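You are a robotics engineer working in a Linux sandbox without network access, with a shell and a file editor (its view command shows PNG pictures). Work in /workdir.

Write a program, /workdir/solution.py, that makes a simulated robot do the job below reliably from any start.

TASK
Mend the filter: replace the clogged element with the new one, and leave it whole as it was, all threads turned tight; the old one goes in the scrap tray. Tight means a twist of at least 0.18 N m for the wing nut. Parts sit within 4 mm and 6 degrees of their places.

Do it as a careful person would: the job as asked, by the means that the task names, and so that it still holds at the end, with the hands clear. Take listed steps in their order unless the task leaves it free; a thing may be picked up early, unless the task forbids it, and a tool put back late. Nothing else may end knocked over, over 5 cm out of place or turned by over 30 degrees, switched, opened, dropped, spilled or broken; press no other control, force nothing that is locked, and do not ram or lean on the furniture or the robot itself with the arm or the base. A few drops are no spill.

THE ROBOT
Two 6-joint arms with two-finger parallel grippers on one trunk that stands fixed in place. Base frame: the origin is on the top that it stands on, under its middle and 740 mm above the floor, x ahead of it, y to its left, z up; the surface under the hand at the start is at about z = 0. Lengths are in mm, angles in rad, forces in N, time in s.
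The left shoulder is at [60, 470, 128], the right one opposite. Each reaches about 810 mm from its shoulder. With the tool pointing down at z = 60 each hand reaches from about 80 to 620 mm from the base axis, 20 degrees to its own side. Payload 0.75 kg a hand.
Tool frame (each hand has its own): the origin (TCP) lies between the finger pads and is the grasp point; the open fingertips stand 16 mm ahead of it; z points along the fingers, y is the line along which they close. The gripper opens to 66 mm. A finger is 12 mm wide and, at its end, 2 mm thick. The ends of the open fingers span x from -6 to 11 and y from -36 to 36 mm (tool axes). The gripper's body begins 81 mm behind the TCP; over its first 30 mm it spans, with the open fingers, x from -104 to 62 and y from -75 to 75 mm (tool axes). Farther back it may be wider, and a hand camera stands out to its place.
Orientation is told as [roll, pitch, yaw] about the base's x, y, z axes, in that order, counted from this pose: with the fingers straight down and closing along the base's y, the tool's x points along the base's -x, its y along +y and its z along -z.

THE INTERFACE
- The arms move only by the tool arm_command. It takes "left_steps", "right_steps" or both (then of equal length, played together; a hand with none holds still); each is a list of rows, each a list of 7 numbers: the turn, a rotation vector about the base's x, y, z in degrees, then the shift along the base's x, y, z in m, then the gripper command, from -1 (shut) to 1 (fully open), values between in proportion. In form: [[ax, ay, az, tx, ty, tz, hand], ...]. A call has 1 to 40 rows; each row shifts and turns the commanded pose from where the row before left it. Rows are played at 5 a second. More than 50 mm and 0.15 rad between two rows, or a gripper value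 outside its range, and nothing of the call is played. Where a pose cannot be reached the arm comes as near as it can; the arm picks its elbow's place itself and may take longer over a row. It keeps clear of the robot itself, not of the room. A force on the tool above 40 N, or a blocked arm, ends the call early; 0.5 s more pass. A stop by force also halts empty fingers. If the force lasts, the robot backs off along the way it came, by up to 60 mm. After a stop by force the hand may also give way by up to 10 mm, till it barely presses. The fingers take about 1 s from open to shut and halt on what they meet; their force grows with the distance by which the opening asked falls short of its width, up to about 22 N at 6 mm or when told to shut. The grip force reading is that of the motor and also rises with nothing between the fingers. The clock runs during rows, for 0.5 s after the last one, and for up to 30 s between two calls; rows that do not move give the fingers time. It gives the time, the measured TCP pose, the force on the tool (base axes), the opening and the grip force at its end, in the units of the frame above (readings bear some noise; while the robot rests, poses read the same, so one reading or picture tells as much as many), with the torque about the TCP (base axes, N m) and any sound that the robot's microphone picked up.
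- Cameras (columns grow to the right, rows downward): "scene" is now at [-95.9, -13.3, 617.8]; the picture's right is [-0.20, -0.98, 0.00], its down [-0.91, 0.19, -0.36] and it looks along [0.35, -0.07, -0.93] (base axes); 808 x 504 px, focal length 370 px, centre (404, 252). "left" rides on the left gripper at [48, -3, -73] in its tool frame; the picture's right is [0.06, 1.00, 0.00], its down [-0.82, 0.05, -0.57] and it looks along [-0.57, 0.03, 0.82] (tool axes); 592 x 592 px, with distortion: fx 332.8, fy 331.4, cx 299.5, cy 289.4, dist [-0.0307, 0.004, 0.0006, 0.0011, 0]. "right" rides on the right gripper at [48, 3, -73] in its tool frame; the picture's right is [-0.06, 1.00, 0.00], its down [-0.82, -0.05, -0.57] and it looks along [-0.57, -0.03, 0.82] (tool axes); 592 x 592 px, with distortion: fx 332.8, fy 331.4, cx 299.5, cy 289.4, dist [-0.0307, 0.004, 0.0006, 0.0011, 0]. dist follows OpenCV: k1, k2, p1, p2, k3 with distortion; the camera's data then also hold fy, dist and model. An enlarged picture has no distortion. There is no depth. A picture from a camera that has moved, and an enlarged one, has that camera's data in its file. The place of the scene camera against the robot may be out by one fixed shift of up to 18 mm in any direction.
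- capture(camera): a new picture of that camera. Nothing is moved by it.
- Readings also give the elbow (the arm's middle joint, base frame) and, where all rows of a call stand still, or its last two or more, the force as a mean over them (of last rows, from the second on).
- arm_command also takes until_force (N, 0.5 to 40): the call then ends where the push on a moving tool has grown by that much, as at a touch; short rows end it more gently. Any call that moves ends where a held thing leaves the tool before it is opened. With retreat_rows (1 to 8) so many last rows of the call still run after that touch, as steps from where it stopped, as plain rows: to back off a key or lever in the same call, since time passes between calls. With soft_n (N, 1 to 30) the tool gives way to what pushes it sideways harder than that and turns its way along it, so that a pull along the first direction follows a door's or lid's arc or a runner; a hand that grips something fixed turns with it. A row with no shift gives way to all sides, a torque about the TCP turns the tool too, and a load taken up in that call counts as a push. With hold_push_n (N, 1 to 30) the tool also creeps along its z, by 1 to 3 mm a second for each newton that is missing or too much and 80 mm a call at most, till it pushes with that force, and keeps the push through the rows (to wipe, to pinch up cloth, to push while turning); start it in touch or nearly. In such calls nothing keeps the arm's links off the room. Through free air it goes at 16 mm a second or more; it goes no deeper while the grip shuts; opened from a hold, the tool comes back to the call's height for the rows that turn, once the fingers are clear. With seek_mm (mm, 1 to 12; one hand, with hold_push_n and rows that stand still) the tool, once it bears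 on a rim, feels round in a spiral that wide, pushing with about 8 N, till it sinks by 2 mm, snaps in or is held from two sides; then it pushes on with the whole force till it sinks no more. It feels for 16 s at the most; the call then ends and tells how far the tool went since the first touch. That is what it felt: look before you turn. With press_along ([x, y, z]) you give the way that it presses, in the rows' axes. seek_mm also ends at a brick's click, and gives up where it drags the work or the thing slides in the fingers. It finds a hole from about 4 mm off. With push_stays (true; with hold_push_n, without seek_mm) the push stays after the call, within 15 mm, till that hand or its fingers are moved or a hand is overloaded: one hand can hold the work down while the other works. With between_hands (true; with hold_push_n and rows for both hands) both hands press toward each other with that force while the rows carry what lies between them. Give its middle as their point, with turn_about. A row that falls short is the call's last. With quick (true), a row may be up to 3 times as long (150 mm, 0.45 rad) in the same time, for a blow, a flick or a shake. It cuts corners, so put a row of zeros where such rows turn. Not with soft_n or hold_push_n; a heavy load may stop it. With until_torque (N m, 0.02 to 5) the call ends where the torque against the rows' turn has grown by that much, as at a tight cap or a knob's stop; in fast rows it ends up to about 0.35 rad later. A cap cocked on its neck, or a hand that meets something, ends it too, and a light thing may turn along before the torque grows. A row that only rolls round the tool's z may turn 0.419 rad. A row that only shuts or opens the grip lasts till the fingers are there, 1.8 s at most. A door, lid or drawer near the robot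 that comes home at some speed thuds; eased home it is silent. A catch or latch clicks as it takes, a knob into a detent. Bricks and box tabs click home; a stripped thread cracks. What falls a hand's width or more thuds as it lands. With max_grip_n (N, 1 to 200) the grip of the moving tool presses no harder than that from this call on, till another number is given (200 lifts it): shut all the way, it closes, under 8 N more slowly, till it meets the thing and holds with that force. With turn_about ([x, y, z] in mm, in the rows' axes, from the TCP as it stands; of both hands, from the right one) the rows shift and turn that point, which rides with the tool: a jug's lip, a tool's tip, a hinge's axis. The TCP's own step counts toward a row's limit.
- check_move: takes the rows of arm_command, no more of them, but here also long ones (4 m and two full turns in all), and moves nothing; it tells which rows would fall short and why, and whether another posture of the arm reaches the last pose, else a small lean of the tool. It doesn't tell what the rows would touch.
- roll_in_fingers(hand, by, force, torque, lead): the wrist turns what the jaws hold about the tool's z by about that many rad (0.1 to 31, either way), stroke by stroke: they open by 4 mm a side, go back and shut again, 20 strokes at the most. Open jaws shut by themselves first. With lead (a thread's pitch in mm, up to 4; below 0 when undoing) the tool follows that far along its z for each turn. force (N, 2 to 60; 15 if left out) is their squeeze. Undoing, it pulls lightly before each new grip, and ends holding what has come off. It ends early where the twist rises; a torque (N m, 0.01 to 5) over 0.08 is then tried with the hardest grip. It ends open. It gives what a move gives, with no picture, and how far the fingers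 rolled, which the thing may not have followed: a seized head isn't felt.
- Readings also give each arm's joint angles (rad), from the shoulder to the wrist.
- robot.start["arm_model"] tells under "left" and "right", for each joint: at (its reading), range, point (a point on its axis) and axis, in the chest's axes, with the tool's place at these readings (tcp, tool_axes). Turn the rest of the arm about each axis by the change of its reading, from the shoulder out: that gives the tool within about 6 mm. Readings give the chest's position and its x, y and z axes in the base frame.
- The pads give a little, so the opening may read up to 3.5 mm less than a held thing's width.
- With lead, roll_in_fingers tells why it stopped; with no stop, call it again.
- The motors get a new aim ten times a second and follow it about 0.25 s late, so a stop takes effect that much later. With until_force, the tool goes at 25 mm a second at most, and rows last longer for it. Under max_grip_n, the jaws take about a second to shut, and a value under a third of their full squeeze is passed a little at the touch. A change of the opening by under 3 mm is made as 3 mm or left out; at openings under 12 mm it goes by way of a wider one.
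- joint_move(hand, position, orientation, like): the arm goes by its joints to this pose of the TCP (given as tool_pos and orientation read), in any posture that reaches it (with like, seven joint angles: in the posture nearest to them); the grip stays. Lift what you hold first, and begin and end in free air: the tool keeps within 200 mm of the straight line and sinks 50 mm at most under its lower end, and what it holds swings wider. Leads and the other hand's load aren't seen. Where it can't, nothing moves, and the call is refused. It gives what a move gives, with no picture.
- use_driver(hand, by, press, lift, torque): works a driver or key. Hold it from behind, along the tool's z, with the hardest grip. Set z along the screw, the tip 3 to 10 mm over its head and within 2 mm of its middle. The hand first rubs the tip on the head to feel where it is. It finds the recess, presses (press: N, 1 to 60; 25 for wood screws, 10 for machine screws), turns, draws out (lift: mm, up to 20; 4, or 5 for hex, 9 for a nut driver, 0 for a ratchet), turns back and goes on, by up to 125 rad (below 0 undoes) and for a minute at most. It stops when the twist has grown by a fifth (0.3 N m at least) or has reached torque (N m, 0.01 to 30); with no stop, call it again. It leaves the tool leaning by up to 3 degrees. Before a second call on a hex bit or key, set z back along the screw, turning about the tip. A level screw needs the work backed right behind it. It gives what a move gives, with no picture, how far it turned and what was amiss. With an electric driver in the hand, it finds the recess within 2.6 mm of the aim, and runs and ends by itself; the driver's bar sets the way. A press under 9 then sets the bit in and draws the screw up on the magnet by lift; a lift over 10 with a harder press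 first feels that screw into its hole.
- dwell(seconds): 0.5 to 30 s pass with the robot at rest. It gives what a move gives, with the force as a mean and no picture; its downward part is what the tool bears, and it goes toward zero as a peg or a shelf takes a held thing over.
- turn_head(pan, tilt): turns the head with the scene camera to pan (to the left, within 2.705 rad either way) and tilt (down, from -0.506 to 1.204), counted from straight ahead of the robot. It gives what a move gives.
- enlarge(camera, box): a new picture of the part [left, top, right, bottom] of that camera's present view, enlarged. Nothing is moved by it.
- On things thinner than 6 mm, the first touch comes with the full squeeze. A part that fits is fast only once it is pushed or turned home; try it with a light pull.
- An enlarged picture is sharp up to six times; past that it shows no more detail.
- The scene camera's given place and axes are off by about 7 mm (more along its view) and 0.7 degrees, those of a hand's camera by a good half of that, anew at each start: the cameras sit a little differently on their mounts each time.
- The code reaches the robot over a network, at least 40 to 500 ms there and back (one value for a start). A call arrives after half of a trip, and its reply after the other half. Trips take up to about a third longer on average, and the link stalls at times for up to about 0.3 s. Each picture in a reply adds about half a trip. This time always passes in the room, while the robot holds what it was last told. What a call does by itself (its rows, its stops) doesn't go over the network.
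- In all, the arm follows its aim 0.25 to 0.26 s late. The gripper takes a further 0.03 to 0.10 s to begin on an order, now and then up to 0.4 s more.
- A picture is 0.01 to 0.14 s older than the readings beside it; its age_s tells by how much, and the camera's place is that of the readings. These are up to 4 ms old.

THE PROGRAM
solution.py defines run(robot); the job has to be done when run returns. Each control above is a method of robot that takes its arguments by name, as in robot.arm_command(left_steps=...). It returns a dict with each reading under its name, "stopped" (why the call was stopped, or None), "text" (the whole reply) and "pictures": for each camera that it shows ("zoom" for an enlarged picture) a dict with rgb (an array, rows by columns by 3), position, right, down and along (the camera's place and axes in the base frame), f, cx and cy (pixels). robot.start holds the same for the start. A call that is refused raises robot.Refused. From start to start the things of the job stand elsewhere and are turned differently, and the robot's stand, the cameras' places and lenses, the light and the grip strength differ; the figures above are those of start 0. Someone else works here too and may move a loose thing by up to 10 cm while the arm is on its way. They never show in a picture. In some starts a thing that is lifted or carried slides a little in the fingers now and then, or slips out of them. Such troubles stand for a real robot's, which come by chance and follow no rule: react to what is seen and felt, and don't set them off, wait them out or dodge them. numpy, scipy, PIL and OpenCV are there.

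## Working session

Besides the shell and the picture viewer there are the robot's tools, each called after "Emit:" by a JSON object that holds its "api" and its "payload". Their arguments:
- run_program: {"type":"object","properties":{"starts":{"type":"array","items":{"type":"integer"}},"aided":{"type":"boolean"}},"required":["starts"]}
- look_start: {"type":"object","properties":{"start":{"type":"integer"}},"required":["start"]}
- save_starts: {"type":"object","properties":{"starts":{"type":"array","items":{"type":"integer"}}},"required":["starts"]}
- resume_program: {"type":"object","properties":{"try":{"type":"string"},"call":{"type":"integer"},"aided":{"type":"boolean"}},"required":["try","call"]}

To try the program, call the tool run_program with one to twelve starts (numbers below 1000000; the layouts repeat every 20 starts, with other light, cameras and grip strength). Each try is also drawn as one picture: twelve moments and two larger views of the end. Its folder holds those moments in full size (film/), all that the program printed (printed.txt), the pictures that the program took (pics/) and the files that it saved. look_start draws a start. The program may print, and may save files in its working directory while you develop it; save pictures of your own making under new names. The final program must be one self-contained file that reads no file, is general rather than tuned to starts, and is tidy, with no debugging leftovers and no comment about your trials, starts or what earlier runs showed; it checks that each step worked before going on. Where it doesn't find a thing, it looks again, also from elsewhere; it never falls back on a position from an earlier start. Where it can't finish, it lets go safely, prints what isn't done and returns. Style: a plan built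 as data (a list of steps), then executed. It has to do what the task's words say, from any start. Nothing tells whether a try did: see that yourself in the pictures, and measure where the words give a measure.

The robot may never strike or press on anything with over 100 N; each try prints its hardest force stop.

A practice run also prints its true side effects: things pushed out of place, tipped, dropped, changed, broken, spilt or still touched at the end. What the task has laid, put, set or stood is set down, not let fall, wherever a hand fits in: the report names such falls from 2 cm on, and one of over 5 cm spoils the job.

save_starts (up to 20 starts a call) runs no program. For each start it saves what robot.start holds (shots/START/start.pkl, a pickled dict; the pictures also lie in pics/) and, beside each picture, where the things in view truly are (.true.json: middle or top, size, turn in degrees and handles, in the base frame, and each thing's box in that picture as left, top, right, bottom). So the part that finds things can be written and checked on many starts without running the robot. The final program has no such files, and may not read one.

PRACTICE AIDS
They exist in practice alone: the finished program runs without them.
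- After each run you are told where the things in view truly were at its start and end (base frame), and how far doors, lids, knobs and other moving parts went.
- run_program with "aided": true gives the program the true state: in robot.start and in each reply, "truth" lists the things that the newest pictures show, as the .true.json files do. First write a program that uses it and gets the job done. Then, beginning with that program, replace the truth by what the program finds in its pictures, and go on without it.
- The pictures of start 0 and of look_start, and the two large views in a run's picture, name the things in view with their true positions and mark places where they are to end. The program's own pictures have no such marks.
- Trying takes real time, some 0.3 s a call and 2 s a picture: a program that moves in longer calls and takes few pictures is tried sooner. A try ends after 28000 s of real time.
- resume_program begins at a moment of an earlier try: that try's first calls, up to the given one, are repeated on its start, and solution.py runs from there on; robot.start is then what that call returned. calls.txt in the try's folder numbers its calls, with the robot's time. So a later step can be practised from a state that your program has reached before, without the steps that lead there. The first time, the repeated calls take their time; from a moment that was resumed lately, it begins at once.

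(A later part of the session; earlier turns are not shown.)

```bash
cd /workdir && cat src/70_job.py src/90_main.py
```

```text
# ---------------------------------------------------------------- the job

TRAY_FLOOR = 4.0
TIGHT = 0.18


class Job:
    def __init__(self, robot):
        self.link = Link(robot)
        self.hands = [Hand(self.link, side) for side in ("right", "left")]
        self.bench = Bench(self.link, self.hands)

    # -------- getting about

    def cross(self, hand, goal):
        """Takes a hand up, over whatever stands between, and down to a pose."""
        start, (end, _) = hand.joints, hand.posture(hand.as_read(goal))
        line = np.linspace(hand.pose.p, goal.p, 21)
        near = np.flatnonzero(np.linalg.norm((line - self.bench.filter.p)[:, :2], axis=1) < 135)
        postures = []
        for k in sorted({0, 20, *near[:1], *near[-1:]}):
            blend = start + (end - start) * k / 20
            height = max(line[k, 2], hand.overhang + (STUD_TOP + 20 if k in near else 90))
            place = np.r_[line[k, :2], height] - hand.offset
            postures.append(hand.inverse(Pose(hand.forward(blend)[0].R, place), blend)[0])
        hand.resting = False
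        if hand.through(postures + [end]) and np.linalg.norm(hand.pose.p - goal.p) > 25:
            raise Trouble("the hand met something on its way")
        if not hand.command_known:
            hand.jump(hand.joints)

    def rest(self, hand):
        if not hand.resting:
            pose = tool_pose(hand.shoulder * [1, 0.92, 0] + [150, 0, 350] + hand.offset, 0.0)
            if self.bench.filter is None:
                hand.jump(hand.posture(pose)[0])
            else:
                self.cross(hand, pose)
            hand.resting = True

    def travel(self, hand, goal):
        for other in self.hands:
            if other is not hand:
                self.rest(other)
        self.cross(hand, goal)

    def let_go(self, hand):
        """Opens the fingers and draws them up, clear of what they held."""
        hand.set_opening(FULL_OPENING)
        hand.held = None
        hand.go(hand.pose.shifted(UP * 38), step=10, free=False)
        if not hand.command_known:
            hand.jump(hand.joints)

    # -------- looking

    def pin(self, hand, doubt, part=None):
        """Corrects a hand's pose by how its camera sees the filter's base. Returns the picture."""
        bench = self.bench
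        doubt = doubt if hand.knows_filter else 45
        points = np.vstack([bench.filter(all_points(BASE)), bench.filter.p + UP * (STUD_TOP + 10)])
        view = hand.look(np.vstack([points, hand.load(hand.held.envelope)]) if hand.held else points, doubt)
        seen = [(part.showing, part.pose)] if part else []
        bodies = [(bench.filter_shape(without=part), bench.filter)] + seen + hand.bodies
        found, share = locate(view, bodies, 0, [bench.filter], doubt, [15, 15, 15, 4, 4, 4], UP * 70)
        if share < 0.45:
            hand.knows_filter = False
            raise Trouble("the filter is not seen from the hand")
        hand.correct(bench.filter @ found.inv)
        view.camera = hand.pose @ hand.lens
        for other in self.hands:
            if not other.knows_filter:
                other.offset = hand.offset.copy()
        hand.knows_filter = True
        return view

    def sight(self, hand, part, doubt):
        """Looks where a part is, which is within doubt mm of where it was."""
        bench = self.bench
        yaws = part.yaws if doubt > 10 or part.place == "filter" else [part.pose.yaw]
        starts = [standing(part.pose.p, yaw) for yaw in yaws]
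        if part.place == "filter":
            view = self.pin(hand, doubt, part)
            bodies = [(bench.filter_shape(without=part), bench.filter), (part.showing, part.pose)] + hand.bodies
            found, share = locate(view, bodies, 1, starts, 3, [0.7, 0.7, 4, 1, 1, 15], part.middle)
            if share < 0.3:
                raise Trouble(f"the {part.name} is not seen in the filter")
            part.pose = standing(bench.filter.p + UP * found.p[2], found.yaw)
            return
        view = hand.look(part.pose(part.envelope), doubt + 6)
        bodies, own = bench.among_others(view, part.shape, part.pose)
        found, share = locate(view, bodies + hand.bodies, own, starts, doubt, [15, 15, 8, 3, 3, 15], part.middle)
        if share < GOOD_SHARE:
            part.pose = None
            raise Trouble(f"the {part.name} is not where it was")
        top, floor = found(UP * part.height), TRAY_FLOOR * (part.place == "tray")
        hand.offset = hand.offset + UP * (floor + part.height - top[2])
        part.pose = standing([top[0], top[1], floor], found.yaw)

    def check_grip(self, hand, view=None):
        """Makes sure that the part is still held, and sees how it sits in the fingers."""
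        part = hand.held
        if hand.opening < part.width - 6:
            hand.held, part.place, part.pose = None, "table", None
            raise Trouble(f"the {part.name} has slipped out of the fingers")
        view = view or hand.look(hand.load(part.envelope), 8)
        found, share = locate(view, hand.bodies, 0, [hand.load], 6, [3, 3, 3, 4, 4, 3], part.middle)
        if share > GOOD_SHARE:
            hand.in_hand = hand.pose.inv @ found

    def find(self, part):
        """Searches the table for a part whose place is not known."""
        if part.pose is not None:
            return
        for hand in self.hands:
            self.rest(hand)
        found = self.bench.search_scene(part.shape, part.colour, part.yaws)
        if found is None:
            raise Trouble(f"the {part.name} is not to be seen")
        part.pose = standing(found.p * [1, 1, 0], found.yaw)

    # -------- taking and putting

    def approach(self, hand, part, lean):
        """Brings the open fingers down around a part."""
        hold = self.bench.hold_at(hand, part, part.pose, lean)
        if hold is None:
            raise Trouble(f"there is no room to grip the {part.name}")
        planned, yaw = part.pose, Pose(hold[1].R @ FINGERS_DOWN).yaw
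        grip_height = hold[1].p[2] - planned.p[2]
        if hand.opening < FULL_OPENING - 2:
            hand.set_opening(FULL_OPENING)
        top = STUD_TOP + 10 if part.place == "filter" else part.height + 10
        self.travel(hand, tool_pose(np.r_[planned.p[:2], top + (45 if hand.knows_filter else 60)], yaw, lean))
        hand.find_lens()
        for height, doubt in ((part.height + 26, 30), (grip_height, 10), (grip_height, 6)):
            self.sight(hand, part, doubt)
            turned = wrap(part.pose.yaw - planned.yaw, np.pi) if part.winged else 0.0
            if np.linalg.norm((part.pose.p - planned.p)[:2]) > 30:
                raise Trouble(f"the {part.name} has been moved")
            near = (1.0, 1.5) if height == grip_height else (2.0, 4.0)
            hand.settle(tool_pose(part.pose.p + UP * height, yaw + turned, lean), *near, step=10)

    def pinch(self, hand, part):
        hand.set_opening(0)
        if not part.width - 3 < hand.opening < part.width + 4:
            raise Trouble(f"the fingers did not shut on the {part.name}")

    def take(self, hand, part, lean):
        self.approach(hand, part, lean)
        self.pinch(hand, part)
        clear = STUD_TOP + 12 if part.place == "filter" else part.pose.p[2] + 30
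        hand.held, hand.lean, hand.in_hand = part, lean, hand.pose.inv @ part.pose
        hand.in_hand.p[1] = 0.0
        part.place = "hand"
        hand.go(hand.pose.shifted(UP * (clear - part.pose.p[2])), step=7, free=False)
        self.check_grip(hand)

    def hover(self, hand, spot, height):
        """Carries the held part to so many mm above a spot."""
        hold = self.bench.hold_at(hand, hand.held, spot, hand.lean, any_yaw=True)
        if hold is None:
            raise Trouble(f"there is no room to put the {hand.held.name} down")
        self.travel(hand, hold[1].shifted(UP * height))

    def set_down(self, hand, spot, place):
        part = hand.held
        hand.settle(hand.holding_at(spot.p + UP * 14), 4, 4, step=15)
        if not hand.lower(hand.holding_at(spot.p - UP * 14)):
            raise Trouble(f"the {part.name} found nothing to stand on")
        part.place, part.pose = place, standing(np.r_[hand.load.p[:2], spot.p[2]], hand.load.yaw)
        self.let_go(hand)
        self.sight(hand, part, 12)

    def is_bare(self, hand, spot):
        ring = spot(lathe(*[(radius, 0) for radius in np.arange(5, hand.held.radius + 20, 6)], sides=24))
        view = hand.look(np.vstack([ring, hand.load(hand.held.envelope)]), 8)
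        self.check_grip(hand, view)
        pixels = view.project(ring)
        pixels = pixels[view.shows(pixels)]
        hidden = cv2.dilate((paint(view, hand.bodies)[0] >= 0).astype(np.uint8), np.ones((31, 31)))
        pixels = pixels[hidden[tuple(pixels.astype(int).T[::-1])] == 0]
        return len(pixels) < 10 or np.mean(shade(view.sample(pixels[None]), "green") > 0.2) > 0.9

    def set_aside(self, hand):
        """Stands the held part on a bare spot of the table from where it can go back into the filter."""
        part, bench = hand.held, self.bench
        for _ in range(4):
            spot = next((spot for spot in bench.free_spots(hand, part)
                         if bench.hold_at(hand, part, spot, hand.lean, any_yaw=True)
                         and bench.route(part, spot, bench.seat_of(part), SMALL_LEANS)), None)
            if spot is None:
                break
            self.hover(hand, spot, 80)
            if self.is_bare(hand, spot):
                return self.set_down(hand, spot, "table")
            bench.taken_spots.append(spot.p)
        raise Trouble(f"there is no free place for the {part.name}")

    def pick_up(self, part, end, leans):
        """Takes a part with the hand and the lean that also serve at its end; None if there are none."""
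        self.find(part)
        route = self.bench.route(part, part.pose, end or part.pose, leans)
        if route is None:
            return None
        self.take(route[0], part, route[1])
        return route[0]

    def line_up(self, hand, height):
        """Holds the part upright on the stud's axis, with its foot at a height."""
        place = self.bench.filter.p + UP * height
        for _ in range(5):
            self.check_grip(hand, self.pin(hand, 12))
            load = hand.load
            entry = load(UP * hand.held.hollow) - place
            if np.hypot(*entry[:2]) < 0.6 and abs(load.p[2] - height) < 2.5 and load.tilt < 1.5:
                return
            hand.settle(hand.holding_at(place), 0.5, 2.0, step=8)

    def slide_on(self, hand):
        """Lowers the held part over the stud until it stands on its seat."""
        part, centre = hand.held, self.bench.filter.p
        seat = part.seat + 8 * part.winged
        self.hover(hand, self.bench.seat_of(part), STUD_TOP + 20 - part.seat)
        for height in sorted({STUD_TOP + 6, STUD_TOP + 6 - part.hollow}, reverse=True):
            self.line_up(hand, height)
        for _ in range(3):
            hand.lower(hand.holding_at(centre + UP * (seat - 10)), step=4)
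            if hand.load.p[2] < seat + 3:
                part.place, part.pose = "filter", standing(centre + UP * seat, hand.load.yaw)
                return
            hand.send([], still=3, hold_push_n=8, seek_mm=3, press_along=[0, 0, -1])
        raise Trouble(f"the {part.name} does not go down over the stud")

    # -------- turning the nut

    def grip_hub(self, hand, nut, way):
        """Rolls the open fingers to where a half turn that way begins, and shuts them between the wings."""
        middle = -way * hand.roll_sign * np.pi / 2
        for _ in range(3):
            self.sight(hand, nut, 6)
            square = wrap(nut.pose.yaw + np.pi / 2 - hand.yaw, np.pi) * hand.roll_sign + hand.joints[5]
            by = (middle + wrap(square - middle + 0.15 * np.sign(middle), np.pi) - 0.15 * np.sign(middle)
                  - hand.joints[5]) * hand.roll_sign
            if abs(by) < 0.3:
                break
            hand.roll(by)
        hand.settle(tool_pose(nut.pose.p + UP * nut.grip_height, hand.yaw + by), 1.2, 1.5, step=6)
        self.pinch(hand, nut)

    def half_turn(self, hand, way, **options):
        """Turns the gripped nut by half a turn at the most; tells whether it was stopped."""
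        return hand.roll(way * np.pi, start=hand.relax(), **options)

    def roll_back(self, hand, way):
        hand.set_opening(FULL_OPENING)
        hand.roll(-way * np.pi)

    # -------- the steps of the plan

    def survey(self):
        bench = self.bench
        bench.filter = bench.leaflet = None
        for hand in self.hands:
            self.rest(hand)
            hand.find_lens()
        cover = placed(bench.parts["cover"].shape, standing(UP * bench.parts["cover"].seat))
        found = bench.search_scene(BASE + cover, "blue", np.radians(np.arange(-90, 90, 15)), marked=cover)
        if found is None:
            raise Trouble("the filter is not to be seen")
        bench.scene_shift = bench.scene_shift - UP * found.p[2]
        bench.filter = standing(found.p * [1, 1, 0], found.yaw)
        for part in bench.parts.values():
            if part.place == "filter":
                part.pose = bench.seat_of(part)
        bench.leaflet = bench.search_scene(LEAFLET, "paper", np.radians(np.arange(-40, 41, 10)))
        self.find_tray()
        self.find(bench.parts["new element"])

    def find_tray(self):
        found = self.bench.search_scene(TRAY, "red", np.radians(np.arange(-90, 90, 15)))
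        if found is None:
            raise Trouble("the scrap tray is not to be seen")
        self.bench.tray = standing(found.p * [1, 1, 0], found.yaw)

    def unscrew(self, nut):
        if nut.place == "filter":
            hand, heights = self.bench.worker, []
            self.approach(hand, nut, 0)
            while len(heights) < 3 or heights[-1] < nut.seat + 5 or heights[-1] - heights[-3] > 0.6:
                if len(heights) > 30:
                    raise Trouble("the wing nut does not come free")
                self.grip_hub(hand, nut, 1)
                heights.append(nut.pose.p[2])
                self.half_turn(hand, 1)
                self.roll_back(hand, 1)
        self.put_aside(nut)

    def put_aside(self, part):
        hand = self.pick_up(part, None, ALL_LEANS)
        if hand is None:
            raise Trouble(f"the {part.name} is out of reach")
        self.set_aside(hand)

    def scrap(self, part):
        bench = self.bench
        hand = self.pick_up(part, bench.tray.shifted(UP * TRAY_FLOOR), ALL_LEANS)
        if hand is None:
            raise Trouble(f"the {part.name} is out of reach")
        self.hover(hand, bench.tray, 80)
        view = hand.look(bench.tray(all_points(TRAY)), 60)
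        self.check_grip(hand, view)
        found, share = locate(view, [(TRAY, bench.tray)] + hand.bodies, 0, [bench.tray], 60, [20, 20, 8, 2, 2, 15], UP * 30)
        if share < 0.4:
            raise Trouble("the scrap tray is not where it was")
        bench.tray = standing(found.p * [1, 1, 0], found.yaw)
        hand.settle(hand.holding_at(bench.tray.p + UP * 60), 4, 8)
        self.set_down(hand, bench.tray.shifted(UP * TRAY_FLOOR), "tray")

    def fit(self, part):
        hand = self.pick_up(part, self.bench.seat_of(part), SMALL_LEANS)
        if hand is None:
            self.put_aside(part)
            hand = self.pick_up(part, self.bench.seat_of(part), SMALL_LEANS)
        self.slide_on(hand)
        self.let_go(hand)
        self.sight(hand, part, 8)
        if not part.seated and not part.winged:
            raise Trouble(f"the {part.name} is not down on its seat")

    def tighten(self, nut):
        hand = self.bench.worker
        self.approach(hand, nut, 0)
        for _ in range(20):
            self.grip_hub(hand, nut, -1)
            if nut.pose.p[2] < nut.seat + 1.5:
                break
            self.half_turn(hand, -1, until_torque=0.25)
            self.roll_back(hand, -1)

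    def make_safe(self):
        """Stands what is held on the table, and opens the fingers."""
        for hand in self.hands:
            if hand.held:
                self.set_aside(hand)
            elif hand.opening < FULL_OPENING - 2:
                self.let_go(hand)


# ---------------------------------------------------------------- the plan

ATTEMPTS = 3
PLAN = [
    ("look over the bench", Job.survey, []),
    ("unscrew the wing nut", Job.unscrew, ["wing nut"]),
    ("take the cover off", Job.put_aside, ["cover"]),
    ("take the spring off", Job.put_aside, ["spring"]),
    ("put the clogged element in the scrap tray", Job.scrap, ["clogged element"]),
    ("fit the new element", Job.fit, ["new element"]),
    ("put the spring back", Job.fit, ["spring"]),
    ("put the cover back", Job.fit, ["cover"]),
    ("put the wing nut on", Job.fit, ["wing nut"]),
    ("tighten the wing nut", Job.tighten, ["wing nut"]),
]


def carry_out(job, action, names):
    """Tries a step until it has worked; tells whether it has."""
    for _ in range(ATTEMPTS):
        try:
            job.make_safe()
            action(job, *(job.bench.parts[name] for name in names))
            return True
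        except Trouble as trouble:
            print(f"  {trouble}")
    return False


def run(robot):
    job = Job(robot)
    for number, (title, action, names) in enumerate(PLAN):
        print(title)
        if not carry_out(job, action, names):
            print("Not done: " + "; ".join(title for title, _, _ in PLAN[number:]))
            break
```

```bash
cd /workdir && cat dev/wrap.py dev/util.py dev/x_tq.py dev/x_survey.py mk.sh tools/tr.sh; ls runs shots | head -60
```

```text
# ================= DEV WRAPPER
import pickle as _pk, sys as _sys, os as _os, time as _time, traceback as _tb, copy as _copy
np.set_printoptions(precision=1, suppress=True, linewidth=200)
exec(open('/workdir/dev/util.py').read())
np.set_printoptions(precision=1, suppress=True, linewidth=200)
import builtins as _bi
_TF = []
def print(*a, **k):
    if not _TF: _TF.append(open('trace.txt', 'w'))
    _bi.print(*a, file=_TF[0], flush=True)
    t = str(a[0]) if a else ''
    if t.startswith(('END', 'Not done', 'Traceback', '!', 'Done')) or (t.startswith('  ') and not t.startswith('    ')): _bi.print(f'[{_D.n}]', *a)
class _D: n = 0; log = []; job = None; k = 0; fits = []; t = 0; truth = {}
class _Robot:
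    def __init__(s, r): s.r = r; s.start = r.start; s.Refused = r.Refused
    def __getattr__(s, name):
        def f(**k):
            _D.n += 1
            r = getattr(s.r, name)(**k)
            _D.t = r.get('t', _D.t)
            rec = {a: b for a, b in r.items() if a != 'pictures'}
            rec.update(n=_D.n, name=name, args=k); _D.log.append(rec)
            for t in r.get('truth') or []:
                if 'centre' in t: _D.truth[t['name']] = (_D.n, t)
            if r.get('stopped') or 'seek_mm' in k or 'out of reach' in r.get('text', ''):
                h = 'left' if 'left_steps' in k or k.get('hand') == 'left' else 'right'
                print(f'    [{_D.n}] STOP', r.get('stopped'), '|', [l for l in r['text'].split('\n') if not l.startswith(('t:', 'left', 'right', 'chest', 'head', 'stopped'))], r.get(h + '_tool_pos'), r.get(h + '_contact_force'), r.get(h + '_moment'))
            return r
        return f
_locate = locate
_TN = {'wing nut': 'wing nut', 'cover': 'filter cover', 'spring': 'hold-down spring', 'new element': 'new element', 'clogged element': 'clogged element'}
def _truth(name):
    n, t = _D.truth.get(_TN.get(name, name), (None, None))
    return '' if t is None else f"TRUE[{n}] {t['centre'][:2]} z{t['foot_top_z']} yaw{t['yaw']} tilt{t['tilt']}"
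def locate(view, bodies, own, starts, doubt, slack, pivot):
    t0 = _time.time()
    pose, share = _locate(view, bodies, own, starts, doubt, slack, pivot)
    fr = _sys._getframe(1); who = fr.f_code.co_name; part = fr.f_locals.get('part')
    name = part.name if part is not None and who != 'pin' else ''
    d = pose(pivot) - starts[0](pivot)
    print(f'    [{_D.n}] {_D.t:.0f}s {who} {name} share {share:.2f} moved {d} at {pose.p} tilt {np.degrees(pose.z[:2])} yaw {np.degrees(pose.yaw):.0f}', _truth(name), f'({_time.time()-t0:.1f}s)')
    B = list(bodies); B[own] = (B[own][0], pose); _D.k += 1
    _os.makedirs('dbg', exist_ok=True)
    im = overlay(view, B, [own]); cv2.putText(im, f'{_D.n} {who} {name} {share:.2f}', (3, 18), 0, 0.6, (255, 255, 0), 2)
    cv2.imwrite(f'dbg/{_D.n:04d}_{_D.k:03d}_{who}.jpg', im[..., ::-1], [1, 88])
    _D.fits.append(dict(n=_D.n, who=who, name=name, cam=(view.camera.R, view.camera.p), gains=view.gains, own=own, doubt=doubt, slack=slack, pivot=pivot,
        starts=[(s.R, s.p) for s in starts], pose=(pose.R, pose.p), share=share,
        bodies=[([(s.points.astype(np.float32), s.colour, s.weight) for s in S], (P.R, P.p)) for S, P in bodies]))
    return pose, share
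def _trace(cls, name, after=None):
    f = getattr(cls, name)
    def g(self, *a, **k):
        r = f(self, *a, **k)
        if after: after(self, a, k, r)
        return r
    setattr(cls, name, g)
def _show(h, what):
    print(f'    [{_D.n}] {_D.t:.0f}s {what} {h.side[0]} at {h.pose.p} yaw {np.degrees(h.yaw):.0f} J6 {h.joints[5]:.2f} o {h.opening} F {h.reading("contact_force")} M {h.reading("moment").tolist()}',
          f'load {h.load.p} {np.degrees(h.load.z[:2])}' if h.held else '', 'off', h.offset, 'sag', (h.sag * 1000).round().astype(int))
_trace(Hand, 'settle', lambda s, a, k, r: _show(s, f'settle miss {s.pose.p - a[0].p}'))
_trace(Hand, 'lower', lambda s, a, k, r: _show(s, f'lower {r}'))
_trace(Hand, 'set_opening', lambda s, a, k, r: _show(s, f'opening'))
_trace(Job, 'cross', lambda s, a, k, r: _show(a[0], f'cross miss {a[0].pose.p - a[1].p}'))
_trace(Job, 'half_turn', lambda s, a, k, r: _show(a[0], f'half_turn {r}'))
_trace(Bench, 'route', lambda s, a, k, r: print('    route', a[0].name, a[1].p, a[2].p, r and (r[0].side, r[1])))
_init = Job.__init__
def _i(self, robot): _init(self, robot); _D.job = self
Job.__init__ = _i
_carry = carry_out
def _snap(job):
    H = [{k: v for k, v in h.__dict__.items() if k in ('lens', 'lens_share', 'gains', 'skew', 'offset', 'in_hand', 'lean', 'knows_filter', 'resting', 'sag', 'command', 'command_known', 'grip')} for h in job.hands]
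    enc = lambda v: ('POSE', v.R, v.p) if isinstance(v, Pose) else v
    return dict(hands=[{k: _copy.deepcopy(enc(v)) for k, v in h.items()} for h in H], held=[h.held and h.held.name for h in job.hands],
        bench={k: _copy.deepcopy(enc(v)) for k, v in job.bench.__dict__.items() if k in ('filter', 'tray', 'leaflet', 'head', 'scene_shift', 'gains', 'taken_spots')},
        parts={n: {k: _copy.deepcopy(enc(v)) for k, v in p.__dict__.items() if k in ('place', 'pose')} for n, p in job.bench.parts.items()},
        state={k: v for k, v in job.link.state.items() if k != 'pictures'})
_D.snaps = {}
def carry_out(job, action, names):
    k = [i for i, s in enumerate(PLAN) if s[1] is action and s[2] == names][0]
    print(f'=== STEP {k} at call {_D.n}, t={_D.t}'); _D.snaps[k] = (_D.n, _snap(job))
    return _carry(job, action, names)
def restore(robot, run_name, step):
    """A job in the state that an earlier run had before a step."""
    S = _pk.load(open(f'/workdir/runs/{run_name}/snaps.pkl', 'rb')); n, s = S['snaps'][step]; _D.n = n
    start = dict(s['state']); start['pictures'] = S['pictures']; start.update({k: v for k, v in robot.start.items() if k != 'pictures'})
    robot.start = start
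    job = Job(robot); dec = lambda v: Pose(v[1], v[2]) if isinstance(v, tuple) and len(v) == 3 and isinstance(v[0], str) else v
    for h, d, held in zip(job.hands, s['hands'], s['held']):
        h.__dict__.update({k: dec(v) for k, v in d.items()}); h.held = held and job.bench.parts[held]
    job.bench.__dict__.update({k: dec(v) for k, v in s['bench'].items()})
    for n, d in s['parts'].items(): job.bench.parts[n].__dict__.update({k: dec(v) for k, v in d.items()})
    if S['overview']:
        v = View.__new__(View); v.__dict__.update(S['overview']); v.rgb = v.rgb.astype(np.float32); v.camera = Pose(*v.camera); job.bench.overview = v
    return job
_run = run
def run(robot):
    r = _Robot(robot); t0 = _time.time(); c0 = _time.process_time()
    try: (dev_run if 'dev_run' in globals() else _run)(r)
    except Exception: print(_tb.format_exc())
    finally:
        print(f'END calls {_D.n} sim {_D.t} real {_time.time()-t0:.0f} cpu {_time.process_time()-c0:.0f}')
        _pk.dump(_D.log, open('log.pkl', 'wb')); _pk.dump(_D.fits, open('fits.pkl', 'wb'))
        ov = _D.job and _D.job.bench.overview
        _D.job and _D.snaps.setdefault('end', (_D.n, _snap(_D.job)))
        _pk.dump(dict(snaps=_D.snaps, pictures=r.start.get('pictures'), overview=ov and {**ov.__dict__, 'rgb': ov.rgb.astype(np.float16), 'camera': (ov.camera.R, ov.camera.p)}), open('snaps.pkl', 'wb'))
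import json,pickle,glob,os,sys
from PIL import Image
np.set_printoptions(precision=2,suppress=True,linewidth=200)
def load(f,gains=(1.,1.,1.)):
    p=json.load(open(f[:-4]+'.json')); p['rgb']=np.array(Image.open(f).convert('RGB')); return View(p,gains)
def overlay(v,bodies,owns=None,sc=1,crop=None):
    im=np.clip(v.rgb,0,255).astype(np.uint8); im=cv2.resize(im,None,fx=sc,fy=sc,interpolation=cv2.INTER_CUBIC)
    for o in (owns if owns is not None else range(len(bodies))):
        for s,pl,n in outline_points(v,bodies,o):
            px=v.project(bodies[o][1](pl)); off,cl=find_borders(v,px,n,s.colour,3)
            for u,ok in zip((px+0.5)*sc-0.5,(cl>0.3)&(abs(off)<1.5)):
                cv2.circle(im,tuple(np.round(u*8).astype(int)),6,(255,0,255) if ok else (255,0,0),-1,cv2.LINE_AA,3)
    if crop is not None:
        c=np.array(crop)*sc; im=im[int(max(c[1],0)):int(c[3]),int(max(c[0],0)):int(c[2])]
    return im
def sheet(ims,cols,out='/tmp/a.png',labels=None):
    h=max(i.shape[0] for i in ims); w=max(i.shape[1] for i in ims); rows=-(-len(ims)//cols)
    M=np.zeros((h*rows,w*cols,3),np.uint8)
    for k,i in enumerate(ims):
        i=np.ascontiguousarray(i)
        if labels: cv2.putText(i,str(labels[k]),(3,14),0,0.45,(255,255,0),1,cv2.LINE_AA)
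        M[k//cols*h:k//cols*h+i.shape[0],k%cols*w:k%cols*w+i.shape[1]]=i
    Image.fromarray(M).save(out)
def calibrate(views,poses,build,d,free,rounds=4,reach=4,prior=3.0,posefree=True):
    """views[i] sees build(d,i) (list of solids) at poses[i]; fits dims and poses together"""
    from scipy.optimize import least_squares
    from scipy.sparse import lil_matrix
    d=dict(d); d0=dict(d)
    for it in range(rounds):
        rows=[];rhs=[];W=[];n=len(free)+6*len(views)
        for i,v in enumerate(views):
            S=build(d,i); Sd=[build({**d,k:d[k]+0.05},i) for k in free]
            for s,pl,nm in outline_points(v,[(S,poses[i])],0):
                si=[j for j,x in enumerate(S) if x is s][0]
                # locate each sample between two vertices
                hull=cv2.convexHull(v.project(poses[i](s.points)).astype(np.float32),returnPoints=False)[:,0]
                A=s.points[hull];Bv=s.points[np.roll(hull,-1)];e=Bv-A
                lam=np.clip(np.einsum('nkc,kc->nk',pl[:,None]-A,e)/(np.sum(e*e,1)+1e-9),0,1)
                k=np.argmin(np.linalg.norm(A+lam[...,None]*e-pl[:,None],axis=2),1); l=lam[np.arange(len(pl)),k][:,None]
                px=v.project(poses[i](pl)); off,cl=find_borders(v,px,nm,s.colour,reach)
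                Jm=np.zeros((len(pl),n))
                for j in range(len(free)):
                    P=Sd[j][si].points; q=P[hull[k]]*(1-l)+P[np.roll(hull,-1)[k]]*l
                    Jm[:,j]=np.sum((v.project(poses[i](q))-px)*nm,1)/0.05
                for j in range(6):
                    x=np.zeros(6);x[j]=0.01
                    Jm[:,len(free)+6*i+j]=np.sum((v.project(poses[i].turned(rot(np.radians(x[3:])),poses[i].p).shifted(x[:3])(pl))-px)*nm,1)/0.01
                rows.append(Jm);rhs.append(off);W.append(ramp(cl,0.2,0.5)*s.weight/(1+(off/(reach/4))**2))
        Jm=np.vstack(rows);r=np.concatenate(rhs);W=np.concatenate(W)
        reg=np.r_[np.full(len(free),1/prior**2),np.tile(1/np.array(posefree if not isinstance(posefree,bool) else [30,30,30,10,10,10],float)**2,len(views))]
        x=np.linalg.solve((Jm.T*W)@Jm+np.diag(reg),(Jm.T*W)@r-np.r_[[(d[k]-d0[k])/prior**2 for k in free],np.zeros(6*len(views))])
        for j,k in enumerate(free): d[k]+=x[j]
        for i in range(len(views)):
            y=x[len(free)+6*i:][:6]; poses[i]=poses[i].turned(rot(np.radians(y[3:])),poses[i].p).shifted(y[:3])
    print('rms',np.sqrt(np.sum(W*r*r)/W.sum()).round(2),{k:round(float(d[k]),2) for k in free})
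    return d
def looks(run):
    """(view, record, number) of every logged picture of a run"""
    files={}
    for f in sorted(glob.glob(f'runs/{run}/pics/*.json')):
        if 'true' in f: continue
        j=json.load(open(f)); files.setdefault((os.path.basename(f)[4:-5].split('_')[-1],tuple(np.round(j['position'],1)),round(j['f'],1),round(j.get('age_s',0),3)),[]).append(f[:-5]+'.png')
    out={}
    for rec in pickle.load(open(f'runs/{run}/log.pkl','rb')):
        for c,p in rec['pictures'].items():
            k=(c,tuple(np.round(p['position'],1)),round(p['f'],1),round(p.get('age_s',0),3))
            if files.get(k):
                f=files[k].pop(0); out[int(os.path.basename(f).split('_')[0])]=(f,rec)
    return out
def seen(f,rec,gains=(1.,1.,1.)):
    v=load(f,gains)
    if 'cam' in rec: v.camera=Pose(*rec['cam'])
    return v
def dev_run(robot):
    job = restore(robot, '015_start7', 'end'); hand = job.hands[1]; nut = job.bench.parts['wing nut']
    for k in range(3):
        job.half_turn(hand, -1, until_torque=0.25); job.roll_back(hand, -1); job.grip_hub(hand, nut, -1)
    for k in range(3):
        c = hand.relax(); hand.send([c]); j0 = hand.joints[5]; top = False
        for i in range(30):
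            c = c.copy(); c[5] -= 0.1 * hand.roll_sign
            st = hand.send([c], still=3)
            M = hand.reading('moment')[2]
            print('    TQ', _D.n, k, i, 'cmd %.3f got %.3f M %.2f o %.1f' % (c[5] - j0, hand.joints[5] - j0, M, hand.opening), hand.reading('gripper_force'), [l for l in job.link.state['text'].split('\n') if 'heard' in l], _truth('wing nut') if abs(M) > 0.2 else '')
            if abs(M) > 0.2: hand.look(nut.pose(nut.envelope), 10); print('    ', _truth('wing nut'))
            if abs(M) > 1.2: top = True; break
        if top: break
        job.roll_back(hand, -1); job.grip_hub(hand, nut, -1)
    job.let_go(hand)
def dev_run(robot):
    job = Job(robot)
    carry_out(job, Job.survey, [])
    b = job.bench
    for k in ('filter', 'tray', 'leaflet'):
        p = getattr(b, k); print('!',k, p and (p.p, np.degrees(p.yaw).round(1)))
    N = b.parts['new element']; print('new', N.pose and N.pose.p, 'shift', b.scene_shift, [h.lens.p for h in job.hands], [h.lens_share for h in job.hands])
    for p in b.parts.values():
        t0 = _time.time()
        if p.name == 'clogged element': b.route(p, p.pose, b.tray, ALL_LEANS)
        elif p.name == 'new element': b.route(p, p.pose, b.seat_of(p), SMALL_LEANS)
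        else: b.route(p, p.pose, p.pose, ALL_LEANS)
        print(_time.time() - t0)
    print([s.p[:2] for s in b.free_spots(b.worker, b.parts['cover'])[:5]])
#!/bin/sh
# mk.sh            -> final program;  mk.sh dev [extra.py] -> with the logging wrapper
cd /workdir
if [ "$1" = dev ]; then cat src/*.py dev/wrap.py $2 > solution.py; else cat src/*.py > solution.py; fi
python3 -c "import ast;ast.parse(open('solution.py').read())" && wc -l solution.py
#!/bin/sh
# tr.sh run from to [grep -v pattern]
awk -v a=$2 -v b=$3 '{ if (match($0,/\[[0-9]+\]/)) n=substr($0,RSTART+1,RLENGTH-2)+0; if (n>=a && n<=b) print }' /workdir/runs/$1/trace.txt | grep -v "${4:-zzzz}" | sed -e 's/ sag \[.*//' -e 's/ (0\.[0-9]s)//' -e 's/  */ /g' -e "s/the force on the tool changed by as much as was asked; the commanded pose now lies on the row's line, as far along as the tool got/UF/" -e 's/stopped in //' | cut -c1-${W:-210}
runs:
002_start2
003_start5
004_start8
005_start8
006_start5
007_start7
007_start8
008_start7
008_start8
009_start7
010_start7
011_start0
011_start7
011_start8
012_start7
013_start7
014_start0
014_start10
014_start12
014_start13
014_start14
014_start19
014_start2
014_start4
014_start5
014_start6
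014_start8
014_start9
015_start7
016_start7

shots:
0
1
10
11
12
13
14
15
16
17
18
19
2
3
4
5
6
7
8
9
```

```bash
cd /workdir && grep -n "left the tool" runs/015_start7/trace.txt | cut -c1-300; tail -3 runs/015_start7/trace.txt | cut -c1-200; sh tools/tr.sh 015_start7 139 182 | head -70; ls runs/016_start7; cat runs/016_start7/*.txt | grep -v TQ | tail -30 | cut -c1-250
```

```text
169:    [152] STOP stopped in row 12 (left hand): the held thing left the tool; the commanded pose is now the measured one | ['heard: thud'] [135.8, 141.9, 102.1] [2.0, -0.6, 3.1] [0.03, 0.05, -0.04]
    [397] 582s settle miss [-0.9 -0.7  1.2] l at [209.3   2.4 165.1] yaw 81 J6 2.67 o 65.5 F [-3.7  8.2 -2.1] M [-0.07, 0.03, -0.08]  off [ 3.4 -4.4 -1.2] sag [ -3 -27  -3  -4  -3   0]
    [398] 584s opening l at [209.3   1.8 164.8] yaw 81 J6 2.67 o 16.6 F [-2.4  6.9  1. ] M [-0.08, -0.05, -0.04]  off [ 3.4 -4.4 -1.2] sag [ -3 -27  -3  -4  -3   0]
END calls 398 sim 583.7 real 498 cpu 19
 [139] 212s sight cover share 0.76 moved [-0.3 -0.8 1.1] at [ 240.3 -160.5 1.1] tilt [0.1 0.4] yaw 1 TRUE[139] [229.0, -163.0] z[0.0, 68.0] yaw-105.0 tilt0
take the spring off
=== STEP 3 at call 139, t=212.0
 route spring [210.2 3.1 106. ] [210.2 3.1 106. ] ('left', 0)
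 [140] 216s cross miss [-2.8 2.3 -1. ] r at [ 221.6 -431.1 345.6] yaw 0 J6 0.24 o 65.9 F [-3.5 0.7 -5. ] M [0.02, -0.09, -0.1] off [14.5 -1. -3.4]
 [141] 221s cross miss [-1.8 2.6 -5.4] l at [208.4 5.7 207.6] yaw -75 J6 -0.03 o 65.9 F [-3.3 9.7 -4.2] M [-0.08, 0.07, 0.05] off [ 4.7 -4.4 -1.9]
 [142] 221s pin share 0.93 moved [0.1 0.1 0.8] at [210.3 3.8 0.8] tilt [ 0.1 -0.4] yaw 0 
 [142] 221s sight spring share 0.92 moved [-0.2 0.3 0.3] at [210. 3.4 106.3] tilt [ 0.3 -0.5] yaw -7 TRUE[142] [200.0, 0.0] z[106.0, 122.0] yaw-90.0 tilt0
 [144] 224s settle miss [ 0.2 -0.7 -3.3] l at [210.4 2.4 145. ] yaw -75 J6 -0.03 o 65.9 F [ 1.6 -1.4 -3.5] M [-0.03, -0.01, -0.05] off [ 4.4 -3.5 -2.7]
 [145] 224s pin share 0.91 moved [-0.2 0. -1.1] at [210. 2.9 -1.1] tilt [-0. 0.2] yaw 0 
 [145] 224s sight spring share 0.85 moved [-0.1 0.1 -0.2] at [210.1 3.1 106.1] tilt [0.3 0.1] yaw 2 TRUE[145] [200.0, 0.0] z[106.0, 122.0] yaw-90.0 tilt0
 [147] 227s settle miss [0.4 0.7 0.6] l at [210.6 3.8 125.2] yaw -75 J6 -0.03 o 65.9 F [-2.3 8.7 -1.6] M [0.04, 0.0, 0.04] off [ 4.6 -3.7 -1.7]
 [148] 227s pin share 0.87 moved [-0.4 0.3 -0.1] at [209.8 3.4 -0.1] tilt [ 0. -0.] yaw 0 
 [148] 227s sight spring share 0.76 moved [-0.1 -0.2 -0.6] at [210.1 2.8 105.5] tilt [0.2 0.6] yaw -5 TRUE[148] [200.0, 0.0] z[106.0, 122.0] yaw-90.0 tilt0
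 [148] 227s settle miss [0.8 0.4 1.4] l at [211. 3.5 125.4] yaw -75 J6 -0.03 o 65.9 F [-2.3 8.7 -1.6] M [0.04, 0.0, 0.04] off [ 5. -4. -1.5]
 [149] 229s opening l at [211.3 2.4 125.3] yaw -75 J6 -0.03 o 27.7 F [ 0. 4.6 -0.4] M [0.07, 0.01, 0.03] off [ 5. -4. -1.5]
 [151] 232s check_grip spring share 0.61 moved [-0.1 -0.6 -0.2] at [211.1 1.7 168.7] tilt [-1.5 1.3] yaw -5 TRUE[151] [201.0, -1.0] z[170.0, 186.0] yaw-90.0 tilt0
 route spring [140. 140. 0.] [210.2 3.1 106. ] ('left', 0)
 [152] STOP row 12 (left hand): the held thing left the tool; the commanded pose is now the measured one | ['heard: thud'] [135.8, 141.9, 102.1] [2.0, -0.6, 3.1] [0.03, 0.05, -0.04]
 [153] 236s cross miss [ 0.8 -2. 3.1] l at [140.8 138. 101.6] yaw -75 J6 0.06 o 0.0 F [ 0.7 1.6 -2.5] M [0.01, 0.07, -0.03] load [140.7 138.2 81.6] [-1.3 1.1] off [ 5. -4. -1.5]
 the spring has slipped out of the fingers
 [155] 238s opening l at [141.3 137. 102. ] yaw -75 J6 0.06 o 65.9 F [ 1.7 -3. -1.6] M [0.06, 0.01, -0.04] off [ 5. -4. -1.5]
 [157] 243s cross miss [-1.5 -0.5 4.5] l at [213.4 427.9 353. ] yaw -0 J6 0.27 o 65.9 F [-2.5 -1.4 -4.6] M [-0.07, -0.02, 0.06] off [ 5. -4. -1.5]
 [159] 243s search_scene share 0.91 moved [-0.1 -0.3 -1.3] at [153.8 132.5 -1.3] tilt [0.1 0.1] yaw -4 
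 route spring [153.8 132.5 -0. ] [153.8 132.5 -0. ] ('left', 7)
 [160] 248s cross miss [-1.4 -0.5 -0.2] l at [152.4 132.1 70.8] yaw -75 J6 0.03 o 65.9 F [-0.1 -0.6 2.2] M [0.03, -0.01, -0.01] off [ 5. -4. -1.5]
 [161] 248s sight spring share 0.96 moved [-0.4 2.2 -1.9] at [153.4 134.7 -1.9] tilt [-0.1 -0. ] yaw -1 TRUE[161] [143.0, 131.0] z[0.0, 16.0] yaw-127.0 tilt0
 [162] 250s settle miss [ 0.8 -0.3 0.5] l at [154.1 134.5 42.5] yaw -75 J6 0.03 o 65.9 F [-0.2 -1.1 1.5] M [0.08, -0.04, 0.01] off [ 5. -4. 0.4]
 [163] 250s sight spring share 0.76 moved [-0.1 -0.2 -0.2] at [153.3 134.2 -0.2] tilt [-0.6 2.2] yaw -2 TRUE[163] [143.0, 131.0] z[0.0, 16.0] yaw-127.0 tilt0
 [166] 254s settle miss [-0.5 0.2 0. ] l at [152.6 135.1 19.4] yaw -76 J6 0.03 o 65.9 F [-1.1 -0.8 1.9] M [0.0, -0.04, 0.09] off [ 5. -4. 0.7]
 [167] 254s sight spring share 0.73 moved [-0.1 -0.7 -0.6] at [153.2 133.5 -0.6] tilt [-0.7 4.6] yaw -1 TRUE[167] [143.0, 131.0] z[0.0, 16.0] yaw-127.0 tilt0
 [167] 254s settle miss [-0.4 0.2 0.6] l at [152.6 135.1 20. ] yaw -76 J6 0.03 o 65.9 F [-1.1 -0.8 1.9] M [0.0, -0.04, 0.09] off [ 5. -4. 1.3]
 [168] 256s opening l at [152.4 135.7 19.4] yaw -76 J6 0.03 o 27.5 F [-0.2 -0.6 4.5] M [0.09, -0.1, -0.03] off [ 5. -4. 1.3]
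 [170] 257s check_grip spring share 0.76 moved [-0.1 -0.7 0. ] at [153.1 131.7 32.4] tilt [-0.7 5.8] yaw -1 TRUE[170] [142.0, 130.0] z[32.0, 49.0] yaw-128.0 tilt1
 route spring [100. 120. 0.] [210.2 3.1 106. ] ('left', 0)
 [171] 260s cross miss [-1. -1.5 -0.2] l at [ 99. 118.5 99.2] yaw -60 J6 0.50 o 27.5 F [ 1.3 -1.3 2.3] M [0.07, 0.01, -0.07] load [ 99.8 116.3 79.9] [-1.8 4.9] off [ 5. -4. 1.3]
 [172] 260s check_grip spring share 0.76 moved [0.1 0.1 0.2] at [ 99.6 116.7 80. ] tilt [0.3 2.4] yaw 15 TRUE[172] [87.0, 114.0] z[80.0, 96.0] yaw-113.0 tilt0
 [173] 262s settle miss [-0.5 1.7 0.5] l at [ 98.8 122.7 33.7] yaw -60 J6 0.53 o 27.5 F [ 0.1 -0.9 2. ] M [0.06, 0.0, -0.04] load [ 99.5 121.7 14.5] [0.1 0.1] off [ 5. -4. 1.3]
 [174] STOP row 8 (left hand): UF | [] [93.9, 124.4, 18.8] [0.4, -0.1, 0.7] [-0.09, -0.03, -0.04]
 [175] STOP row 3 (left hand): UF | [] [93.8, 123.8, 18.9] [0.4, 1.4, 0.8] [-0.11, -0.02, -0.02]
 [175] 265s lower True l at [ 98.8 119.8 20.2] yaw -60 J6 0.54 o 27.5 F [0.4 1.4 0.8] M [-0.11, -0.02, -0.02] load [ 99.5 118.6 1. ] [0. 0.5] off [ 5. -4. 1.3]
 [176] 267s opening l at [ 98.8 120.1 20.3] yaw -60 J6 0.54 o 65.5 F [-0.5 1.9 0.2] M [-0.09, -0.08, 0.0] load [ 99.5 119. 1.1] [0. 0.4] off [ 5. -4. 1.3]
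 [179] 269s sight spring share 0.87 moved [-0.2 0.9 1.5] at [ 99.4 119.5 1.5] tilt [-0.4 -0.2] yaw 2 TRUE[179] [87.0, 116.0] z[0.0, 16.0] yaw-113.0 tilt0
put the clogged element in the scrap tray
=== STEP 4 at call 179, t=269.4
 route clogged element [210.2 3.1 40. ] [210.3 270.6 4. ] ('left', 0)
 [180] 273s cross miss [ 2.5 2.2 -6.3] l at [212.7 5.3 206.7] yaw -75 J6 -0.03 o 65.5 F [-3.9 8.4 -3.3] M [-0.05, -0.04, 0.07] off [ 5. -4. -0.2]
 [181] 273s pin share 0.93 moved [ 0.7 -0.1 2.5] at [210.9 3.2 2.5] tilt [-0. -0.2] yaw 0 
 [181] 273s sight clogged element share 0.55 moved [-1.2 2.4 2.8] at [208.4 6.8 42.8] tilt [ 1. -2.3] yaw 1 TRUE[181] [200.0, 0.0] z[40.0, 106.0] yaw-90.0 tilt0
 [182] 275s settle miss [ 0.6 -1.2 -2.2] l at [210.8 1.8 132.6] yaw -75 J6 -0.02 o 65.5 F [-0.1 -1.2 2.6] M [0.06, -0.05, -0.07] off [ 4.4 -3.6 -2.7]
calls.txt
dbg
film
film.png
fits.pkl
log.pkl
pics
printed.txt
snaps.pkl
solution.py
trace.txt
    [406] 598s opening l at [208.9   1.1 162.3] yaw -99 J6 -0.46 o 65.9 F [0.4 1.3 0. ] M [0.04, 0.03, 0.0]  off [ 3.4 -4.9 -1.1] sag [ -3 -29   0  -4  -5   1]
    [408] 601s pin  share 0.82 moved [-0.1 -0.3  0.3] at [210.    2.9   0.3] tilt [ 0.1 -0.1] yaw 0  (0.1s)
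    [408] 601s sight wing nut share 0.51 moved [-0.7 -0.4 -0.7] at [209.7   2.8 144.1] tilt [-0.6 -0.4] yaw -9 TRUE[408] [200.0, 0.0] z[145.0, 169.0] yaw-99.0 tilt0 (0.2s)
    [409] 602s settle miss [ 0.5 -0.7 -0.6] l at [210.7   2.4 162. ] yaw 81 J6 2.68 o 65.9 F [-0.8 -0.1  1. ] M [0.07, 0.05, -0.09]  off [ 3.4 -4.5 -1.4] sag [ -3 -28  -2  -3   0   2]
    [410] 604s opening l at [209.4   3.3 162.4] yaw 81 J6 2.68 o 16.8 F [-2.9  6.   1. ] M [-0.08, 0.08, -0.07]  off [ 3.4 -4.5 -1.4] sag [ -3 -28  -2  -3   0   2]
    [411] 608s half_turn False l at [209.    1.5 161.7] yaw -99 J6 -0.46 o 16.6 F [  3.7 -11.6   3.7] M [0.11, 0.16, 0.09]  off [ 3.4 -4.5 -1.4] sag [ -3 -28  -2  -3   0   2]
    [412] 610s opening l at [209.    1.1 161.7] yaw -99 J6 -0.46 o 65.9 F [ 1.7 -2.4  0.4] M [0.04, 0.06, -0.01]  off [ 3.4 -4.5 -1.4] sag [ -3 -28  -2  -3   0   2]
    [414] 613s pin  share 0.80 moved [0.1 0.  0.2] at [210.3   3.3   0.2] tilt [ 0.1 -0.1] yaw 0  (0.1s)
    [414] 613s sight wing nut share 0.55 moved [-0.7 -0.5 -0.3] at [209.8   2.6 143.8] tilt [-1.3 -0.5] yaw -8 TRUE[414] [200.0, 0.0] z[145.0, 168.0] yaw81.0 tilt0 (0.1s)
    [416] 615s settle miss [0.2 0.4 0.1] l at [210.5   3.4 162.4] yaw 82 J6 2.70 o 65.9 F [-2.   8.8 -2. ] M [0.01, 0.0, -0.1]  off [ 3.3 -4.4 -1.6] sag [ -3 -26  -6  -3   0   4]
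    [417] 617s opening l at [209.2   2.6 162.3] yaw 82 J6 2.70 o 16.6 F [-0.8  6.8 -0.7] M [-0.1, 0.04, -0.09]  off [ 3.3 -4.4 -1.6] sag [ -3 -26  -6  -3   0   4]
    [449] 662s opening l at [209.4   1.4 161.6] yaw -89 J6 -0.29 o 65.9 F [ 0.6 -4.1  1.4] M [0.06, 0.05, 0.02]  off [ 3.3 -4.4 -1.6] sag [ -3 -26  -6  -3   0   4]
    [451] 665s pin  share 0.79 moved [-0.2  0.1 -0.6] at [210.1   2.7  -0.6] tilt [-0.1  0.4] yaw 0  (0.1s)
    [451] 665s sight wing nut share 0.54 moved [-0.5 -0.9 -0.6] at [210.    2.4 143.2] tilt [-1.2 -0.7] yaw 1 TRUE[451] [200.0, 0.0] z[144.0, 168.0] yaw-89.0 tilt0 (0.1s)
    [452] 666s settle miss [-0.1  0.9  0.6] l at [210.1   3.9 162.3] yaw 91 J6 2.85 o 65.9 F [  2.7 -10.5   2.5] M [0.03, 0.05, -0.08]  off [ 3.6 -5.1 -1. ] sag [ -2 -23 -10  -3   1   6]
    [453] 668s opening l at [209.5   4.3 162.4] yaw 91 J6 2.86 o 16.8 F [ 1.3 -9.   0.3] M [0.13, -0.1, -0.04]  off [ 3.6 -5.1 -1. ] sag [ -2 -23 -10  -3   1   6]
     TRUE[459] [200.0, 0.0] z[144.0, 168.0] yaw-110.0 tilt0
     TRUE[461] [200.0, 0.0] z[144.0, 168.0] yaw-114.0 tilt0
     TRUE[463] [200.0, 0.0] z[144.0, 168.0] yaw-116.0 tilt0
     TRUE[465] [200.0, 0.0] z[144.0, 168.0] yaw-116.0 tilt0
     TRUE[467] [200.0, 0.0] z[144.0, 168.0] yaw-116.0 tilt0
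     TRUE[469] [200.0, 0.0] z[144.0, 168.0] yaw-116.0 tilt0
     TRUE[472] [200.0, 0.0] z[144.0, 168.0] yaw-119.0 tilt0
     TRUE[474] [200.0, 0.0] z[144.0, 168.0] yaw-122.0 tilt0
     TRUE[476] [200.0, 0.0] z[144.0, 168.0] yaw-126.0 tilt0
     TRUE[478] [200.0, 0.0] z[144.0, 168.0] yaw-126.0 tilt0
     TRUE[480] [200.0, 0.0] z[144.0, 168.0] yaw-132.0 tilt0
     TRUE[482] [200.0, 0.0] z[144.0, 168.0] yaw-137.0 tilt0
    [483] 696s opening l at [212.1   5.3 162.7] yaw 0 J6 1.27 o 65.5 F [-0.5  1.7 -1.1] M [-0.02, -0.04, 0.05]  off [ 3.6 -5.1 -1. ] sag [ -2 -23 -10  -3   1   6]
END calls 484 sim 697.2 real 133 cpu 2
```

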